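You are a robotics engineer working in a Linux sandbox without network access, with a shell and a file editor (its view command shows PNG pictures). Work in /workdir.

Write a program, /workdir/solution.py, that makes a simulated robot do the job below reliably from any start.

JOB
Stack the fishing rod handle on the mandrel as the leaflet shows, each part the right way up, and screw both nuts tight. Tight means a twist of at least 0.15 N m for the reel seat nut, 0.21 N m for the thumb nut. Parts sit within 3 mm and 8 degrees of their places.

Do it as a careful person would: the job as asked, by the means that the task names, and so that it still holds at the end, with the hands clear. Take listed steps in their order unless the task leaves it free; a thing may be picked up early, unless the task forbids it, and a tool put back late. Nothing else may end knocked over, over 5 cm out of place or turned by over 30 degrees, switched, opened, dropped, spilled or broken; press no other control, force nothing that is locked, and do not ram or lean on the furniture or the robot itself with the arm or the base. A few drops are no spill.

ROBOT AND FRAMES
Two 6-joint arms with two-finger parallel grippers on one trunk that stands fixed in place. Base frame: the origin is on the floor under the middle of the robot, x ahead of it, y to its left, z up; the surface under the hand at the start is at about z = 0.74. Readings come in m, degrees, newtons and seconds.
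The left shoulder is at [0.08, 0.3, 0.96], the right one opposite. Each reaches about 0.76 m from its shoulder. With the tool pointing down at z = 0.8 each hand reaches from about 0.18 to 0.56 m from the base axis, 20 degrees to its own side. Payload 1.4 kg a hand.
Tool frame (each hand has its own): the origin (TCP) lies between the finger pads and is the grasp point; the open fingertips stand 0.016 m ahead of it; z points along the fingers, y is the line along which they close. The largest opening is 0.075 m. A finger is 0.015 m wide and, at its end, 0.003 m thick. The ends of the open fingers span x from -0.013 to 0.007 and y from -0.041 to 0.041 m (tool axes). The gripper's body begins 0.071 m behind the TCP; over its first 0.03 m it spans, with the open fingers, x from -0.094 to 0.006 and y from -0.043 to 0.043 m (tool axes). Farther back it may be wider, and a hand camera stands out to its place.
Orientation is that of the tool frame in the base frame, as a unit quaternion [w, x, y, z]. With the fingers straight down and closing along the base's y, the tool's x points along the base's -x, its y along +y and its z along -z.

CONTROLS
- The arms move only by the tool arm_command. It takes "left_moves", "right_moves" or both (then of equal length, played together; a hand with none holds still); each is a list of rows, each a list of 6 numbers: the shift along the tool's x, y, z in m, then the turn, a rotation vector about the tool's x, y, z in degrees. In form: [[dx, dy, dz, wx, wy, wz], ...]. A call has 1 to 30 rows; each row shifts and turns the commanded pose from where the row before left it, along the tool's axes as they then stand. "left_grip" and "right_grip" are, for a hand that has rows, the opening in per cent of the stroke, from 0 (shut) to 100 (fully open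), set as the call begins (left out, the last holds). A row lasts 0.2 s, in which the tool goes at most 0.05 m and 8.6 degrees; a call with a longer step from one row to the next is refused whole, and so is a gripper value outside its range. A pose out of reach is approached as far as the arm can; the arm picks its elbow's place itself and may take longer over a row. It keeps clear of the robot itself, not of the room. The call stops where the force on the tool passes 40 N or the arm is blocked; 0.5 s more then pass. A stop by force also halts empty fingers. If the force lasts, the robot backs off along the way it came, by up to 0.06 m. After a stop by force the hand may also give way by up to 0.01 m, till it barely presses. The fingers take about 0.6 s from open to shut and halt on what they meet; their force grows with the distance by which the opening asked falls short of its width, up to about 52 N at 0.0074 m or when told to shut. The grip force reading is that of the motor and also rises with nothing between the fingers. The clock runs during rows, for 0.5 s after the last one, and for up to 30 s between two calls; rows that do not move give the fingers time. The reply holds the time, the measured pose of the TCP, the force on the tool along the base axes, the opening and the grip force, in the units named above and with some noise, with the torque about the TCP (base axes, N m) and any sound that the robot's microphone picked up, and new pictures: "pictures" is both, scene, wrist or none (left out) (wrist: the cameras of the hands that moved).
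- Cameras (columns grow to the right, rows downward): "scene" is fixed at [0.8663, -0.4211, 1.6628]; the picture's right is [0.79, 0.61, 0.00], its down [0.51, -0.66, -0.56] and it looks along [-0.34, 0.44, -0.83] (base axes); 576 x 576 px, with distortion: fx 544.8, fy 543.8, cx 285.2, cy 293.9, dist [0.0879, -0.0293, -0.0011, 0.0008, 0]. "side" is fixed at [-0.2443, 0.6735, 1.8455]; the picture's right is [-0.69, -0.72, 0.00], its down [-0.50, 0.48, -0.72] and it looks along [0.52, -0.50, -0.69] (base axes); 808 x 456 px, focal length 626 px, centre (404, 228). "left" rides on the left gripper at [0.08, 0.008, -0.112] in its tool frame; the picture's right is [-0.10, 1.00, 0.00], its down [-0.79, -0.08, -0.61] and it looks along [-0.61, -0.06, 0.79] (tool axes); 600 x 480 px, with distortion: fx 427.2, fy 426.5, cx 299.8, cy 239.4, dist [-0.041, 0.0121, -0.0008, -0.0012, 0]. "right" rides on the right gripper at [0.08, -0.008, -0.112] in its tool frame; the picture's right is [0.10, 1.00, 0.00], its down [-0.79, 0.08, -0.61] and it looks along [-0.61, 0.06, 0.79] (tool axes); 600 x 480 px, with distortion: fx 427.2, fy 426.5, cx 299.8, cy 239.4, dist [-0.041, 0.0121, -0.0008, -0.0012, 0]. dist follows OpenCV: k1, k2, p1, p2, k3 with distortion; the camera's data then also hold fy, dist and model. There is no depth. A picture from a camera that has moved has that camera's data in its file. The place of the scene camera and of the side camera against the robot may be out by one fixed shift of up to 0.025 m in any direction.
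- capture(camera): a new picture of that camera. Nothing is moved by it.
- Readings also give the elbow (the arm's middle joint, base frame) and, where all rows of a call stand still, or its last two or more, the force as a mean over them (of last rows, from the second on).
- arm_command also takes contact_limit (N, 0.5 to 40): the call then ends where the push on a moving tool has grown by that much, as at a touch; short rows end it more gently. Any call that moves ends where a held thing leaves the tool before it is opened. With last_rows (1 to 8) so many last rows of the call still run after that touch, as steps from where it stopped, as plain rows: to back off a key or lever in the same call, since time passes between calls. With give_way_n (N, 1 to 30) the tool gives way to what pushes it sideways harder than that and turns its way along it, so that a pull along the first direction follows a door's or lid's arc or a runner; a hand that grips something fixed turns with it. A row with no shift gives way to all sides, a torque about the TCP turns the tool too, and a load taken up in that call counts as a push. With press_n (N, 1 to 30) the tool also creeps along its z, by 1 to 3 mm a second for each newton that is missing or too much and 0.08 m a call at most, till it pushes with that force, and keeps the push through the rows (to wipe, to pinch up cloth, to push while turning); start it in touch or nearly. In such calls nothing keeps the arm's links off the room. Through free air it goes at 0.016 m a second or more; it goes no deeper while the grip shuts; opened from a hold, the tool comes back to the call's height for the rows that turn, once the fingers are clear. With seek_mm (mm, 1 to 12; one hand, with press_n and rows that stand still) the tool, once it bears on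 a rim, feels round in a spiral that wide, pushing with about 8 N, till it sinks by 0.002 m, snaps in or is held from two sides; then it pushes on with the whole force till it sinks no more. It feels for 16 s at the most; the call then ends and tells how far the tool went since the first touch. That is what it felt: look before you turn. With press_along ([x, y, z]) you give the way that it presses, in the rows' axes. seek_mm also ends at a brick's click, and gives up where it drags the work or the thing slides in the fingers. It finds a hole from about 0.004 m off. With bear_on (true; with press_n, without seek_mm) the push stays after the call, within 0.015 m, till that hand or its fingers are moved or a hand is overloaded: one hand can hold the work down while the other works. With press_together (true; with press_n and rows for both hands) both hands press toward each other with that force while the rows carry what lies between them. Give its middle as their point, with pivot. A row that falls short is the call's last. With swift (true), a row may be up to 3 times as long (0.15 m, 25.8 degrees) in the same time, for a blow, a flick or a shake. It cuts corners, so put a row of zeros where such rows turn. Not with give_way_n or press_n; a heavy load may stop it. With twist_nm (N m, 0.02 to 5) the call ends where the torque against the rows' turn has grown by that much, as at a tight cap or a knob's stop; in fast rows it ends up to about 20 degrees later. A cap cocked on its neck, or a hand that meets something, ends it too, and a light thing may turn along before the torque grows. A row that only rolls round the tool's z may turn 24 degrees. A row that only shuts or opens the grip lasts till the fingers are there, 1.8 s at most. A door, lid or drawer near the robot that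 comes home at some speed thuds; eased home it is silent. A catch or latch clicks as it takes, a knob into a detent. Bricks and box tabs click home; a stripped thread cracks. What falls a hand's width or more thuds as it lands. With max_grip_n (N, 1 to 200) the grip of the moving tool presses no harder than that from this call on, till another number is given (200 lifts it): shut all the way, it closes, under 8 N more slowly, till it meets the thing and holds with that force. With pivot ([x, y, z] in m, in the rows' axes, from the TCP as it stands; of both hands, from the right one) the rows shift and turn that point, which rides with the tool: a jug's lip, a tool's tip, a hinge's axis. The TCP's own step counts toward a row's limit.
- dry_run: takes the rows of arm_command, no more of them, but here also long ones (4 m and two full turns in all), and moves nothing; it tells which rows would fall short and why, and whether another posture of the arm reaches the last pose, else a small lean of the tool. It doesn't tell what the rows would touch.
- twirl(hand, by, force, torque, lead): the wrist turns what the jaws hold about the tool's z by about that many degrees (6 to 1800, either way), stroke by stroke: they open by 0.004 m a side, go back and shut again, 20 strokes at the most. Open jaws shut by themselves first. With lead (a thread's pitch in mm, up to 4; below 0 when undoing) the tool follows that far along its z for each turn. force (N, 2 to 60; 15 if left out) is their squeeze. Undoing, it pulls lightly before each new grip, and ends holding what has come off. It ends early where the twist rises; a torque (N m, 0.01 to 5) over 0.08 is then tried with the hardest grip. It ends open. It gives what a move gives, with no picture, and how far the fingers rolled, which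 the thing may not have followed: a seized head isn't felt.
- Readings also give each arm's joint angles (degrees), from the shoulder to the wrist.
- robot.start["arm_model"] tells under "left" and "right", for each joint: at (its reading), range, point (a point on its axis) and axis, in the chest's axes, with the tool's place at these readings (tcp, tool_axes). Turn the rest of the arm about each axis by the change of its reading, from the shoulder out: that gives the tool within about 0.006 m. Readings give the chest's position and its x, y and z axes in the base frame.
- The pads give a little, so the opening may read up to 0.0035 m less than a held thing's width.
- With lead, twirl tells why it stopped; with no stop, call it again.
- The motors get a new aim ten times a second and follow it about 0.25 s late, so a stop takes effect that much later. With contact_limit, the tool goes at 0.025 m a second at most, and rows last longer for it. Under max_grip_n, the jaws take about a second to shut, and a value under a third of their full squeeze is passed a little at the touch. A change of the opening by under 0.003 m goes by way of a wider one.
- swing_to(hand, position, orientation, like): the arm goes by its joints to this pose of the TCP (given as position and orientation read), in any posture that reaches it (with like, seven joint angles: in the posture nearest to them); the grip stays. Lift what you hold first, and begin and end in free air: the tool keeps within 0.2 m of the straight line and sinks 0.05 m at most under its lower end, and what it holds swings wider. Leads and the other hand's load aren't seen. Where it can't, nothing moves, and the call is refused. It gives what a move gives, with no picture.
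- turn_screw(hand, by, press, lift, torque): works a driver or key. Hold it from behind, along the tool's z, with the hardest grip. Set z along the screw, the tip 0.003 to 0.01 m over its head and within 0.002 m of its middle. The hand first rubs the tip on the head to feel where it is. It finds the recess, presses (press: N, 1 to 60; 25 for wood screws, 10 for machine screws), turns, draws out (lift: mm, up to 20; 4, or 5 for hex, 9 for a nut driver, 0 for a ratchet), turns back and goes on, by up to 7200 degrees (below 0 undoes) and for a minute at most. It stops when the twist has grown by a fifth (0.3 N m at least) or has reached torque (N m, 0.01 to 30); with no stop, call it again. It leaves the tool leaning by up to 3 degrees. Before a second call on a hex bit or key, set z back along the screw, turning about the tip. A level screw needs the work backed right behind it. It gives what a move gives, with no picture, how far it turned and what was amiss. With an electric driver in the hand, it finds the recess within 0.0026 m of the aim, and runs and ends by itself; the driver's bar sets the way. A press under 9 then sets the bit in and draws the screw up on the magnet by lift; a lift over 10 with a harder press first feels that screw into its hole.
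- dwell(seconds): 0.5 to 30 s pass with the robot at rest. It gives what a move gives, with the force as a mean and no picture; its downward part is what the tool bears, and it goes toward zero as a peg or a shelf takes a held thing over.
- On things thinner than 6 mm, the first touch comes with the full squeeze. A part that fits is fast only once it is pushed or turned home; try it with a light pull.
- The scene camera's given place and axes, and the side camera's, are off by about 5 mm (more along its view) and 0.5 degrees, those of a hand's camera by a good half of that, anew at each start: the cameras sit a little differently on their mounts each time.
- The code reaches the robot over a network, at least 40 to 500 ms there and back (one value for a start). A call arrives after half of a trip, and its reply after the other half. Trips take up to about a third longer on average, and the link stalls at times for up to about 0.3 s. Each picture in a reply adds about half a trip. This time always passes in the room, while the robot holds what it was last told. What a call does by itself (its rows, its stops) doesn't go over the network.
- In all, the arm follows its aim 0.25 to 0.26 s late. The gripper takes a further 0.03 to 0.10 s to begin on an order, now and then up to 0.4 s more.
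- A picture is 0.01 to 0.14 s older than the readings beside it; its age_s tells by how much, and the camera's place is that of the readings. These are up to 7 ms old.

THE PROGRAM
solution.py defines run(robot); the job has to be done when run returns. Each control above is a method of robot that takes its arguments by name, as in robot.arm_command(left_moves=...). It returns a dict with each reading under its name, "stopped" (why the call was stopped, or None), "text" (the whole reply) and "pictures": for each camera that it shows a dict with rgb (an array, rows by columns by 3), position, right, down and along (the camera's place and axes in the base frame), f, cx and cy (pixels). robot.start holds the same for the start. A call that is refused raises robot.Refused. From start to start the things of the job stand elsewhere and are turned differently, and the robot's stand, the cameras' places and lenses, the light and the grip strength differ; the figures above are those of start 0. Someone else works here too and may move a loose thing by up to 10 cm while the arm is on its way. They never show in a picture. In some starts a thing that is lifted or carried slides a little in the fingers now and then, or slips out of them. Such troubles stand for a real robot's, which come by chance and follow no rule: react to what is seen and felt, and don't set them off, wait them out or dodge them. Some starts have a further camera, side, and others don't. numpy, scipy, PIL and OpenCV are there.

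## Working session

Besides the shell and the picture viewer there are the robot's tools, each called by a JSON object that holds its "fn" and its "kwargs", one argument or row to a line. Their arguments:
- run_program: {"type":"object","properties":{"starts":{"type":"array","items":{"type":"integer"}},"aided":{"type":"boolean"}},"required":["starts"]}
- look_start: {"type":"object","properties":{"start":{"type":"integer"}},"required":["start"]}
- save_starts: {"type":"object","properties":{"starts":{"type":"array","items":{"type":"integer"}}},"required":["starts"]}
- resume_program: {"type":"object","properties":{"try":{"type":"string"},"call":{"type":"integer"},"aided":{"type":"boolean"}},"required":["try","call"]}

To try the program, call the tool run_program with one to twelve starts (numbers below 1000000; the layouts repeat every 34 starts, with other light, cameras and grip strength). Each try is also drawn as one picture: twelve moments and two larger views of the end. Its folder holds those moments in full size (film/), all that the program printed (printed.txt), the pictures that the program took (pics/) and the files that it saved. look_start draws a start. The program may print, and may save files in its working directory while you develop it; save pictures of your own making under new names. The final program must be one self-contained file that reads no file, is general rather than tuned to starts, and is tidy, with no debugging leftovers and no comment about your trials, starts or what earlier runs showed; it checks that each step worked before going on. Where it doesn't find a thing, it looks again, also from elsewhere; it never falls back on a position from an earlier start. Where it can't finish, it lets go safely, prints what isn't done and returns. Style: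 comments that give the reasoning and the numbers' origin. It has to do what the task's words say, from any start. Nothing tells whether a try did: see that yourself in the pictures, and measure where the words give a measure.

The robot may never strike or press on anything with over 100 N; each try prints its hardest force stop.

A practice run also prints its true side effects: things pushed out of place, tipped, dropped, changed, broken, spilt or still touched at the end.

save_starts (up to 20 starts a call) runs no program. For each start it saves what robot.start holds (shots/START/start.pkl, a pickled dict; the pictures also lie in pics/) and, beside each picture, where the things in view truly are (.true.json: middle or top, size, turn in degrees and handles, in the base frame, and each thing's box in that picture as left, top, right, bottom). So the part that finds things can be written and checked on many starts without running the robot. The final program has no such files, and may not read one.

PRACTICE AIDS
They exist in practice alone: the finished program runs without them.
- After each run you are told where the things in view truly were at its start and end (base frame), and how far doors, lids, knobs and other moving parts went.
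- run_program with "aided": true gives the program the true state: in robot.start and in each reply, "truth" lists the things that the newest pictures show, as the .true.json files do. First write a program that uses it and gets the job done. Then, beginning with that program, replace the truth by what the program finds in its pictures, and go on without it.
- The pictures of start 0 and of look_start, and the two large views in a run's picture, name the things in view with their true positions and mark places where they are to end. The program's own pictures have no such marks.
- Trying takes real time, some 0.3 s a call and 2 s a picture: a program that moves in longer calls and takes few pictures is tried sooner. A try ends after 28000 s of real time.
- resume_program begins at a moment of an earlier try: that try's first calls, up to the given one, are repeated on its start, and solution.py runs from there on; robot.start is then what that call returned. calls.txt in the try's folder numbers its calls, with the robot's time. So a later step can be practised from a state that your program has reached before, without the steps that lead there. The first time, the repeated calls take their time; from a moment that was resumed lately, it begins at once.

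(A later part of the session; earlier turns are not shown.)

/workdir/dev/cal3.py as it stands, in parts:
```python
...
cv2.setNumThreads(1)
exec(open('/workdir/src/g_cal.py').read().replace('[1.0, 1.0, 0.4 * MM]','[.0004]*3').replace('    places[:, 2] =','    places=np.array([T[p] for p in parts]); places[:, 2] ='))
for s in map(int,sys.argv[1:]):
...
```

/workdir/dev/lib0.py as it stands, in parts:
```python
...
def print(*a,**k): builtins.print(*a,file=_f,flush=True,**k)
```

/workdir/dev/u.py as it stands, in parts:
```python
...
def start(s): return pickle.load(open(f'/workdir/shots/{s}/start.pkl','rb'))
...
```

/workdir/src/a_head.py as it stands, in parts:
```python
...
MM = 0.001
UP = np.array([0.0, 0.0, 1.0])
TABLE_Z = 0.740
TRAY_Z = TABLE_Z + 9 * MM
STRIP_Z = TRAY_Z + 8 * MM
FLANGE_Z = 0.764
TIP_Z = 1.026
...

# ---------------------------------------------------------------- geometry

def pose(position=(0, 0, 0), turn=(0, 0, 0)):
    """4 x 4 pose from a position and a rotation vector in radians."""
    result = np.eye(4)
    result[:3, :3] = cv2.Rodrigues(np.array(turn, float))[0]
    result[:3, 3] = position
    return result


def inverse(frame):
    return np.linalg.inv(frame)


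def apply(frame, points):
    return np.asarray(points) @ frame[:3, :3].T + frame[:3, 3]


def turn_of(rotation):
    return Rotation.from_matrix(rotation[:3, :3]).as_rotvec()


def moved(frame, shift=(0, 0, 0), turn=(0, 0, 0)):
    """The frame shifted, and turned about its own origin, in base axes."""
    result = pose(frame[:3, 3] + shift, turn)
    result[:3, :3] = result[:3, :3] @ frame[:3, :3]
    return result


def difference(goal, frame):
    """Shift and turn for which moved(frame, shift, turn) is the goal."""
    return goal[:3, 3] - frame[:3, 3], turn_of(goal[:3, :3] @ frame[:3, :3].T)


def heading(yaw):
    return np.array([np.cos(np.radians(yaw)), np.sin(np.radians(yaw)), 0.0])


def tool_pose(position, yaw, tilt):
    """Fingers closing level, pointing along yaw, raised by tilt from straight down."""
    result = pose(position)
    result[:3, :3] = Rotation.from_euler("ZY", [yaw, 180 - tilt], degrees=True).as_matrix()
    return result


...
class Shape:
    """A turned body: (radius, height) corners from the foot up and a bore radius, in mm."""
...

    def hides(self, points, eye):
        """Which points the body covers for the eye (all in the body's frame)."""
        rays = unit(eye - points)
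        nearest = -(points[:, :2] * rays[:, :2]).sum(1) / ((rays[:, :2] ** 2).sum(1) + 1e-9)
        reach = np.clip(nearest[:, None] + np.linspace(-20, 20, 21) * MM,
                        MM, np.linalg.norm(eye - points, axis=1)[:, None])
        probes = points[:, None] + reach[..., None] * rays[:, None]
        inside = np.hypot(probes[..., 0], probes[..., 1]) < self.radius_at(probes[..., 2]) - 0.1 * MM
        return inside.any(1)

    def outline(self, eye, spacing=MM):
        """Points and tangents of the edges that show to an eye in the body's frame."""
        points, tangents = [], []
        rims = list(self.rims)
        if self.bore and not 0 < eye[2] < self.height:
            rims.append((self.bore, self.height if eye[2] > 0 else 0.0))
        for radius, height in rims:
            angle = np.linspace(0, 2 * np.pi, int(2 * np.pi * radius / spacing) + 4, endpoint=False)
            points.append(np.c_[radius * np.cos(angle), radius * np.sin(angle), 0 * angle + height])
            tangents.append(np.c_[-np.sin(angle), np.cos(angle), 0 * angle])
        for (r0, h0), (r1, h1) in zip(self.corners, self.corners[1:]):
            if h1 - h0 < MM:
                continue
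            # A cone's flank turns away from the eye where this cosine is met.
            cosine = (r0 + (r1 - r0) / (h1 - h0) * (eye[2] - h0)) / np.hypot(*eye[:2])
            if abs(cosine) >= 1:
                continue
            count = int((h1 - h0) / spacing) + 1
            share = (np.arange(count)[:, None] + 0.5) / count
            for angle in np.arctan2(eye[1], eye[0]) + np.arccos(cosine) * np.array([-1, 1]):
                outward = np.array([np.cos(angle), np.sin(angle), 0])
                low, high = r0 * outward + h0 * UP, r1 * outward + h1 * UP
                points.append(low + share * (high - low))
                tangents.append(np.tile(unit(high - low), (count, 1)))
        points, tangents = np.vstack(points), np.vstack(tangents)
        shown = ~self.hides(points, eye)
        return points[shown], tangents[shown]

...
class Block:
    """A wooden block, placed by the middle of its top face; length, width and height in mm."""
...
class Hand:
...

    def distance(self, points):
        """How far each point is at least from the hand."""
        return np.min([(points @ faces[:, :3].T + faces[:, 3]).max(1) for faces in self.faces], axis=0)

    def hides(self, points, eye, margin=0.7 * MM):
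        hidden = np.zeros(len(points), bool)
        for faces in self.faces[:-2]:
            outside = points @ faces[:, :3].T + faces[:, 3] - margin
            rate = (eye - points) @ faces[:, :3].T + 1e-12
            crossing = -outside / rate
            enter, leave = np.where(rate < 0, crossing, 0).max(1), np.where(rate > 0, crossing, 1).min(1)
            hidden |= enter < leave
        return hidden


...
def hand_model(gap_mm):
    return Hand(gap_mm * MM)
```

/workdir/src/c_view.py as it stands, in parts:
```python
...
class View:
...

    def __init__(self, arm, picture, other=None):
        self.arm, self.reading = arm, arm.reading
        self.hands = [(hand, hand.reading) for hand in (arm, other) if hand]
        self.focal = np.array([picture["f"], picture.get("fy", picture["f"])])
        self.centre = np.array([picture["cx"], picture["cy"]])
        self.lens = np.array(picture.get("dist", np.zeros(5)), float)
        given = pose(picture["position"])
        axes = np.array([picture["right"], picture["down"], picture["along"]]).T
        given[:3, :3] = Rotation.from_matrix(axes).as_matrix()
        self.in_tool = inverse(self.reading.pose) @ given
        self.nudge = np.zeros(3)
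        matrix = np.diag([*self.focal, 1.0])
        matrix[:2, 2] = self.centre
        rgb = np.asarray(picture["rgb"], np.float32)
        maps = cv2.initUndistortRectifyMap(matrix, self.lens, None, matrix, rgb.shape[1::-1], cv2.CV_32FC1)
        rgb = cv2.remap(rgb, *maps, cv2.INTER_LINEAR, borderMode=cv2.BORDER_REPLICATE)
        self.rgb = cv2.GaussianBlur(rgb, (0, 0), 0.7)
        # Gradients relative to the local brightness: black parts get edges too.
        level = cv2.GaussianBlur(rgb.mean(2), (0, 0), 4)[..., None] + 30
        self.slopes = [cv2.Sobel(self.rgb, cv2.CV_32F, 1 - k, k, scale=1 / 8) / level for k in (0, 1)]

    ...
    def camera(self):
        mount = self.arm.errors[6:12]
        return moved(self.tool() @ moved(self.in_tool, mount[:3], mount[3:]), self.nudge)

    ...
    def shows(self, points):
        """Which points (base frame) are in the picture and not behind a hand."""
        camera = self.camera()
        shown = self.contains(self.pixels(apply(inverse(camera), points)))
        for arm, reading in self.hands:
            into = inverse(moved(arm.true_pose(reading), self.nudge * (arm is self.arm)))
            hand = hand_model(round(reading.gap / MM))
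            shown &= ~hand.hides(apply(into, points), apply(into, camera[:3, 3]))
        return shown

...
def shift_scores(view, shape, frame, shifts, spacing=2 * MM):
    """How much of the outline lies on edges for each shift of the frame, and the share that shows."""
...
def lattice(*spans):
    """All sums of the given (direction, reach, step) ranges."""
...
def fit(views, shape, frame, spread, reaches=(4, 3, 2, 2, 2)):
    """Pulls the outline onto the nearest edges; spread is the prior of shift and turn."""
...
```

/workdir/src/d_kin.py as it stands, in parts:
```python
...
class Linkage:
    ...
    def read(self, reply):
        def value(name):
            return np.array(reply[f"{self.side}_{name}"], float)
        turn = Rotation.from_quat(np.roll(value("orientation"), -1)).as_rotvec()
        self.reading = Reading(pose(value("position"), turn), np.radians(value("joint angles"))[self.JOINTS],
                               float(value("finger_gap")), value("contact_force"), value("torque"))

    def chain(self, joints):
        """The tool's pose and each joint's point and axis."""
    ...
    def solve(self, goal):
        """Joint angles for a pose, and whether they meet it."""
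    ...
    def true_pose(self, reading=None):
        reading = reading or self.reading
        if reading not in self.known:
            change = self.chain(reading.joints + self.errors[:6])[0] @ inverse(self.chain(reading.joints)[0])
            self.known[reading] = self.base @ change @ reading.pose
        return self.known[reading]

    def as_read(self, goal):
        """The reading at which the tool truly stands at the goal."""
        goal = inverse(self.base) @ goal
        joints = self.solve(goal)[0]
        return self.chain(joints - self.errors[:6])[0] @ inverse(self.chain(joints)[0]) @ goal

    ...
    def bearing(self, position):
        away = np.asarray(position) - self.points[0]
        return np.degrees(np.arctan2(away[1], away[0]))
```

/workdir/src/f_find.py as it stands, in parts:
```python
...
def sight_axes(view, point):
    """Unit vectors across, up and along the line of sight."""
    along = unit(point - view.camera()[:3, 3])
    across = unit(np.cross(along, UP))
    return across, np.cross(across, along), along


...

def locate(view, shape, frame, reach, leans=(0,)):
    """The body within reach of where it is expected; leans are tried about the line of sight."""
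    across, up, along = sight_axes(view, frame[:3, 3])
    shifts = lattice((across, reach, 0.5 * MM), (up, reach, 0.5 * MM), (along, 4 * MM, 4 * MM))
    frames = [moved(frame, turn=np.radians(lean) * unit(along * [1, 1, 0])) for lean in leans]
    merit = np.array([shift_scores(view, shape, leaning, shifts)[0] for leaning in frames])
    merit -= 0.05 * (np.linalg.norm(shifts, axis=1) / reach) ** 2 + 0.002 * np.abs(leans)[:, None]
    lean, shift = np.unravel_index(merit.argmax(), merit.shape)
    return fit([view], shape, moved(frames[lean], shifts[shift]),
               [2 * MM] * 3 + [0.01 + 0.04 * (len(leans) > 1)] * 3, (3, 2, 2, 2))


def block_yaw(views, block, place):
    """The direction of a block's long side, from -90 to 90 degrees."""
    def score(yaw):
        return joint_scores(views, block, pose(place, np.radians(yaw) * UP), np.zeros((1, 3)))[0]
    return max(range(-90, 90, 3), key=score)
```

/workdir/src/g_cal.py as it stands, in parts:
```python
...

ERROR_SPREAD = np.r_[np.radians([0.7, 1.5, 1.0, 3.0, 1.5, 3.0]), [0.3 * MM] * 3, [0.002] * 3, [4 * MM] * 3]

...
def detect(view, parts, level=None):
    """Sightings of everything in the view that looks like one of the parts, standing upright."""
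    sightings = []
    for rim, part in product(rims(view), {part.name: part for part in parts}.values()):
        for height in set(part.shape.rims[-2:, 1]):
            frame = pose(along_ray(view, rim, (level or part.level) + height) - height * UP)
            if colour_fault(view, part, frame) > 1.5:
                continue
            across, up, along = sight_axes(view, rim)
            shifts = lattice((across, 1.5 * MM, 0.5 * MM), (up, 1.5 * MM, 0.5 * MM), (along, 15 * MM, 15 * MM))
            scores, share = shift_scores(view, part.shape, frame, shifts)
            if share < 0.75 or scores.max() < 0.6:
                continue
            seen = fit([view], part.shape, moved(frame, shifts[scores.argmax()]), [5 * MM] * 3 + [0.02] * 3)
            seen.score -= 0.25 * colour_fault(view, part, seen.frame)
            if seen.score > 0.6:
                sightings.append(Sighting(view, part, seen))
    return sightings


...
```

```bash
cd /workdir && python3 - <<'E'
s=open('src/a_head.py').read()
s=s.replace('''    def hides(self, points, eye):
        """Which points the body covers''','''    def cloud(self):
        """Points all over the flanks, at most 6 mm apart, for clearance."""
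        rings = [ring for start, end in zip(self.corners, self.corners[1:])
                 for ring in np.linspace(start, end, int(np.linalg.norm(end - start) / (6 * MM)) + 2)]
        return np.array([radius * heading(yaw) + height * UP for radius, height in rings
                         for yaw in np.linspace(0, 360, int(radius / MM) + 1, endpoint=False)])

    def distance(self, points):
        """How far each point is at least from the body."""
        return np.max([np.hypot(*points.T[:2]) - self.radius, -points[:, 2], points[:, 2] - self.height], axis=0)

    def hides(self, points, eye):
        """Which points the body covers''')
s=s.replace('''    def outline(self, eye, spacing=MM):
        """The top face's edges''','''    def cloud(self):
        spans = [np.linspace(-side / 2, side / 2, int(side / (6 * MM)) + 2) for side in self.size[:2]]
        return np.array(list(product(*spans, [0.0])))

    def outline(self, eye, spacing=MM):
        """The top face's edges''')
s=s.replace('''    def distance(self, points):
        """How far each point is at least from the hand."""''','''    def cloud(self):
        """The pieces' corners and the points halfway between them."""
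        return np.unique([(a + b) / 2 for piece in self.pieces for a, b in product(piece, piece)], axis=0)

    def distance(self, points):
        """How far each point is at least from the hand."""''')
s=s.replace("def hides(self, points, eye, margin=0.7 * MM):","def hides(self, points, eye, margin):")
s=s.replace('''def heading(yaw):''','''def between(start, goal, step, turn_step):
    """Evenly spaced poses on the straight way, without the start; turn_step in degrees."""
    shift, turn = difference(goal, start)
    count = int(max(np.linalg.norm(shift) / step, np.degrees(np.linalg.norm(turn)) / turn_step)) + 1
    return [moved(start, share * shift, share * turn) for share in np.arange(1, count + 1) / count]


def heading(yaw):''')
s=s.replace('''# ---------------------------------------------------------------- geometry''','''class Trouble(Exception):
    """A step didn't work."""


# ---------------------------------------------------------------- geometry''')
open('src/a_head.py','w').write(s)

s=open('src/c_view.py').read()
s=s.replace('''    def __init__(self, arm, picture, other=None):
        self.arm, self.reading = arm, arm.reading
''','''    def __init__(self, arm, picture, other=None, screens=()):
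        self.arm, self.reading, self.screens = arm, arm.reading, screens
''')
s=s.replace('''            into = inverse(moved(arm.true_pose(reading), self.nudge * (arm is self.arm)))
            hand = hand_model(round(reading.gap / MM))
            shown &= ~hand.hides(apply(into, points), apply(into, camera[:3, 3]))
''','''            nudge, margin = (self.nudge, 0.7 * MM) if arm is self.arm else (0.0, 1.5 * MM)
            into = inverse(moved(arm.true_pose(reading), nudge))
            shown &= ~hand_model(round(reading.gap / MM)).hides(apply(into, points), apply(into, camera[:3, 3]), margin)
        for shape, foot in self.screens:
            shown &= ~shape.hides(points - foot, camera[:3, 3] - foot)
''').replace("and not behind a hand.","and not behind a hand or a known part.")
open('src/c_view.py','w').write(s)

s=open('src/f_find.py').read()
a=s.index('def locate'); b=s.index('def block_yaw')
s=s[:a]+'''def locate(view, shape, frame, sideways, upward, turns=((0, 0, 0),)):
    """The body within reach of where it is expected, trying it with each of the turns."""
    across, up, along = sight_axes(view, frame[:3, 3])
    shifts = lattice((across, sideways, 0.5 * MM), (up, upward, 0.5 * MM), (along, 4 * MM, 4 * MM))
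    merit = np.array([shift_scores(view, shape, moved(frame, turn=turn), shifts)[0] for turn in turns])
    # Of two matches that are nearly as good, the one nearer to the expected pose wins.
    merit -= 0.05 * (np.linalg.norm(shifts, axis=1) / sideways) ** 2 + 0.15 * np.linalg.norm(turns, axis=1)[:, None]
    turn, shift = np.unravel_index(merit.argmax(), merit.shape)
    spread = [2 * MM] * 3 + [0.05 if len(turns) > 1 else 0.01] * 3
    return fit([view], shape, moved(frame, shifts[shift], turns[turn]), spread, (3, 2, 2, 2))


'''+s[b:]
open('src/f_find.py','w').write(s)

s=open('src/g_cal.py').read()
s=s.replace('''ERROR_SPREAD =''','''def triangulate(sightings):
    """The place that agrees best with all sightings of one thing."""
    weights = [(sighting.whitening.T @ sighting.whitening)[:3, :3] for sighting in sightings]
    return np.linalg.solve(sum(weights), sum(weight @ sighting.frame()[:3, 3]
                                             for weight, sighting in zip(weights, sightings)))


ERROR_SPREAD =''').replace("share < 0.75","share < 0.6")
open('src/g_cal.py','w').write(s)
E
cat > src/b_parts.py <<'E'


# ------------------------------------------------------------------ the kit

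@dataclass
class Thread:
    pitch: float  # mm a turn
    lead_in: float  # mm that the nut slips on before its thread bites
    tight: float  # N m, from the task


@dataclass(eq=False)
class Part:
    name: str
    shape: Shape
    colour: tuple  # as colour_of gives it
    stacked: float = 0.0  # mm from the flange up to its foot in the finished handle
    level: float = TRAY_Z  # what it is laid out on
    low: float = 3.0  # mm from its foot up to the fingertips' lower corner
    squeeze: float = 25.0  # N
    thread: Thread = None

    @property
    def home_z(self):
        return FLANGE_Z + self.stacked * MM

    @property
    def opening(self):
        """The gap that leaves each finger 8 mm of room."""
        return 2 * self.shape.radius + 16 * MM


@dataclass
class Post:
    """Something that parts are slipped over; its shape hangs down from the top at z."""
    shape: Shape
    z: float


ROD_RADIUS = 3.8
BARREL_RADIUS = 8.3
MANDREL = Part("mandrel", Shape([(18, -1), (18, 0), (ROD_RADIUS, 0), (ROD_RADIUS, 30)], rims=[1]),
               (4.7, 0.05, 0.06), level=FLANGE_Z)
ROD = Shape([(18, -1), (18, 0), (ROD_RADIUS, 0), (ROD_RADIUS, (TIP_Z - FLANGE_Z) / MM)], rims=[1])
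TIP = Post(Shape([(ROD_RADIUS, -55), (ROD_RADIUS, -19), (3.5, -19), (3.5, -3), (2.4, 0)], rims=[1, 4]), TIP_Z)
TIP_END = Shape([(3.5, -6), (3.5, -3), (2.4, 0)], rims=[2])
BEYOND_TIP = Shape([(3.5, 1), (3.5, 7)], rims=[])
BASE = Block(120, 90, 20)
BASE_Z = TABLE_Z + 20 * MM
STRIP = Block(40, 10, 8)

BURL = Shape([(14, 0), (14, 12.7)], 4.7)
CORK = Shape([(14, 0), (14, 25.4)], 4.7)
SEAT = Part("reel seat", Shape([(12, 0), (12, 15), (BARREL_RADIUS, 15), (BARREL_RADIUS, 88)], 4.7),
            (4.1, 0.08, -0.17), 114.9, low=32)
BARREL = Post(Shape([(BARREL_RADIUS, -60), (BARREL_RADIUS, 0)], rims=[1]), SEAT.home_z + SEAT.shape.height)
PARTS = [
    Part("butt cap", Shape([(11, 0), (14.5, 4), (14.5, 18)], 4.7), (4.2, 0.05, -0.17), 0.0, low=4),
    Part("dark burl ring", BURL, (4.2, 0.31, -0.03), 18.0),
    Part("cork ring", CORK, (4.8, 0.20, 0.24), 30.7, low=6),
    Part("green burl ring", BURL, (4.3, -0.35, 0.22), 56.1),
    Part("cork ring", CORK, (4.8, 0.20, 0.24), 68.8, low=6),
    Part("red burl ring", BURL, (4.2, 0.66, -0.13), 94.2),
    Part("trim ring", Shape([(14, 0), (14, 8)], 4.7), (4.4, -0.16, -0.33), 106.9, low=1.5),
    SEAT,
    Part("wooden insert", Shape([(11, 0), (11, 38)], 9), (4.3, 0.26, 0.03), 129.9, TABLE_Z, low=17),
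    Part("sliding hood", Shape([(13.2, 0), (11.2, 13)], 9), (4.7, 0.15, 0.15), 167.9, low=0.7, squeeze=8),
    Part("cushion ring", Shape([(11.9, 0), (11.9, 4)], 9), (5.1, 0.08, 0.10), 180.9, STRIP_Z, low=-3),
    Part("reel seat nut", Shape([(12.2, 0), (12.2, 11)], 8.5), (4.2, 0.13, -0.08), 184.9, low=1.5,
         thread=Thread(3.0, 9.0, 0.15)),
    Part("tapered foregrip", Shape([(13.5, 0), (9.3, 30)], 4.7), (4.7, 0.22, 0.23), 202.9, low=1, squeeze=12),
    Part("winding check", Shape([(9.5, 0), (6.7, 9)], 4.7), (4.5, 0.28, 0.51), 232.9, low=0.5, squeeze=6),
    Part("clamp washer", Shape([(11.5, 0), (11.5, 2)], 4.7), (4.8, 0.01, -0.05), 241.9, STRIP_Z, low=-4),
    Part("thumb nut", Shape([(7.5, 0), (7.5, 5), (15, 5), (15, 14)], 4), (4.3, 0.13, 0.36), 243.9, TABLE_Z, low=4,
         thread=Thread(1.25, 11.0, 0.21)),
]
SHAPES = {part.name: part.shape for part in PARTS}  #DEV
E
cat > src/e_arm.py <<'E'


class Arm(Linkage):
    """Moves one arm through poses given in the true base frame."""

    WIDEST = 75 * MM

    def __init__(self, robot, side):
        super().__init__(robot.start, side)
        self.robot = robot
        self.sign = 1 if side == "left" else -1
        self.aim = self.reading.pose  # the commanded pose, which the robot doesn't report
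        self.other = None
        self.mount = np.zeros(6)
        self.load = None  # the part in the fingers
        self.grip = None  # and its pose in the tool frame

    def rows_to(self, goal, step, turn_step):
        """Rows along the straight line from the present aim to a goal as read."""
        rows = []
        for frame in between(self.aim, goal, step, turn_step):
            change = inverse(self.aim) @ frame
            # The robot rounds each row; rounding here too keeps the aim from drifting.
            row = np.r_[change[:3, 3].round(4), np.degrees(turn_of(change)).round(1)]
            self.aim = self.aim @ pose(row[:3], np.radians(row[3:]))
            rows.append(row.tolist())
        return rows

    def move(self, *goals, step=45 * MM, turn_step=8.0, rest=0, gap=None, **options):
        """Goes through the goals and rests for some rows; returns why it stopped short, or None."""
        rows = [row for goal in goals for row in self.rows_to(self.as_read(goal), step, turn_step)]
        rows += [[0.0] * 6] * rest
        if gap is not None:
            options[f"{self.side}_grip"] = float(np.clip(100 * gap / self.WIDEST, 0, 100))
        for first in range(0, len(rows), 30):
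            options[f"{self.side}_moves"] = rows[first:first + 30]
            reply = self.robot.arm_command(**options)
            self.read(reply)
            self.other.read(reply)
            if reply["stopped"]:
                self.correct(1.0)
                return reply["stopped"]
        return None

    def correct(self, share=0.7):
        """Counts a share of the present miss into the aim, so that the next move makes up for it."""
        shift, turn = difference(self.reading.pose, self.aim)
        self.aim = moved(self.aim, share * shift, share * turn)

    def settle(self, goal, tolerance):
        """Works against sag and friction till the tool is at the goal; returns the miss that is left."""
        for attempt in range(4):
            if attempt:
                self.correct()
            self.move(goal, step=12 * MM, turn_step=4.0)
            miss = np.linalg.norm(difference(goal, self.true_pose())[0])
            if miss < tolerance:
                break
        return miss

    def close(self, squeeze):
        self.move(rest=1, gap=0.0, max_grip_n=float(squeeze))

    def open(self, gap):
        self.move(rest=1, gap=gap)
        self.load = None

    def holds(self, part):
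        """Whether the gap fits the part; the pads give by up to 3.5 mm."""
        return 2 * part.shape.corners[:, 0].min() - 3.5 * MM < self.reading.gap < 2 * part.shape.radius + 3 * MM

    def check_load(self):
        if self.load and not self.holds(self.load):
            self.load = None
            raise Trouble("it left the fingers")

    def held(self):
        return self.true_pose() @ self.grip

    def carrying(self, foot, yaw, pitch=0.0):
        """The tool's pose that holds the load upright at foot; pitch raises the fingers about it."""
        turn = Rotation.from_euler("ZY", [yaw, -pitch], degrees=True).as_rotvec()
        return pose(foot, turn) @ inverse(self.grip)

    def mirrored(self, x, y, z, yaw, tilt):
        """A pose given for the left arm, on this arm's side."""
        return tool_pose([x, y * self.sign, z], yaw * self.sign, tilt)

    def reaches(self, *frames):
        """Whether each pose is in reach, 2 degrees or more inside all joint limits."""
        for frame in frames:
            joints, met = self.solve(inverse(self.base) @ frame)
            room = (joints - self.errors[:6] - self.limits.T) * [[1], [-1]]
            if not met or room.min() < np.radians(2):
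                return False
        return True

    def cloud(self):
        """Points on the hand, and round the wrist and forearm, which are about 80 mm thick."""
        elbow, wrist, hand = self.chain(self.reading.joints)[1][2:5]
        line = np.r_[np.linspace(elbow, wrist, 10), np.linspace(wrist, hand, 3)]
        around = (line[:, None] + 40 * MM * np.r_[np.eye(3), -np.eye(3)]).reshape(-1, 3)
        return np.r_[apply(self.true_pose(), hand_model(round(self.reading.gap / MM)).cloud()), around]
E
cat > /tmp/t.py <<'E'
import sys,time; sys.path.insert(0,'/workdir/dev')
from core import *
exec(open('/workdir/src/e_arm.py').read())
class R: start=start(0)
A=[Arm(R,'left'),Arm(R,'right')]
M=np.array([.5,.06,0])
print(len(hand_model(40).cloud()),len(ROD.cloud()),sum(len(p.shape.cloud()) for p in PARTS),len(BASE.cloud()))
for a in A:
    b=a.bearing(M); print(a.side,b)
    for z in (.78,.93,1.03,1.045,1.06,1.075,1.095):
        print(z,{t:[(min(o),max(o)) for o in [[y for y in range(-110,111,5) if a.reaches(tool_pose(M+UP*z-.008*heading(y),y,t))]] if o] for t in (34,40,46,52,58,66)})
    print('watch',[(z,t,[(min(o),max(o)) for o in [[y for y in range(-120,121,5) if a.reaches(tool_pose(M+UP*z-.11*heading(y),y,t))]] if o]) for z,t in ((.96,50),(.98,50),(.96,45))])
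E
OMP_NUM_THREADS=1 python3 /tmp/t.py
```

```text
311 264 1136 374
left -28.6159347440208
0.78 {34: [(-110, 70)], 40: [(-110, 65)], 46: [(-110, 60)], 52: [(-110, 60)], 58: [(-110, 55)], 66: [(-110, 50)]}
0.93 {34: [(-105, 45)], 40: [(-105, 45)], 46: [(-105, 45)], 52: [(-105, 45)], 58: [(-105, 45)], 66: [(-105, 45)]}
1.03 {34: [(-75, 20)], 40: [(-85, 25)], 46: [(-90, 30)], 52: [(-90, 35)], 58: [(-95, 35)], 66: [(-95, 40)]}
1.045 {34: [(-70, 15)], 40: [(-80, 20)], 46: [(-85, 30)], 52: [(-90, 30)], 58: [(-90, 35)], 66: [(-95, 35)]}
1.06 {34: [(-65, 5)], 40: [(-75, 20)], 46: [(-80, 25)], 52: [(-85, 30)], 58: [(-90, 35)], 66: [(-95, 35)]}
1.075 {34: [(-55, -5)], 40: [(-70, 10)], 46: [(-80, 20)], 52: [(-85, 25)], 58: [(-90, 30)], 66: [(-90, 35)]}
1.095 {34: [], 40: [(-60, 5)], 46: [(-75, 15)], 52: [(-80, 25)], 58: [(-85, 30)], 66: [(-90, 30)]}
watch [(0.96, 50, [(-95, 35)]), (0.98, 50, [(-90, 35)]), (0.96, 45, [(-95, 35)])]
right 39.29578968706168
0.78 {34: [(-25, 105)], 40: [(-30, 105)], 46: [(-30, 110)], 52: [(-30, 110)], 58: [(-30, 110)], 66: [(-30, 110)]}
0.93 {34: [(-5, 80)], 40: [(-15, 90)], 46: [(-20, 95)], 52: [(-20, 100)], 58: [(-25, 105)], 66: [(-25, 105)]}
1.03 {34: [], 40: [(20, 60)], 46: [(0, 75)], 52: [(-5, 85)], 58: [(-15, 90)], 66: [(-20, 95)]}
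1.045 {34: [], 40: [(30, 45)], 46: [(5, 70)], 52: [(-5, 80)], 58: [(-10, 90)], 66: [(-15, 95)]}
1.06 {34: [], 40: [], 46: [(15, 65)], 52: [(0, 80)], 58: [(-10, 85)], 66: [(-15, 95)]}
1.075 {34: [], 40: [], 46: [(20, 55)], 52: [(5, 75)], 58: [(-5, 85)], 66: [(-15, 90)]}
1.095 {34: [], 40: [], 46: [], 52: [(10, 65)], 58: [(0, 80)], 66: [(-10, 90)]}
watch [(0.96, 50, [(-20, 95)]), (0.98, 50, [(-15, 95)]), (0.96, 45, [(-20, 95)])]
```

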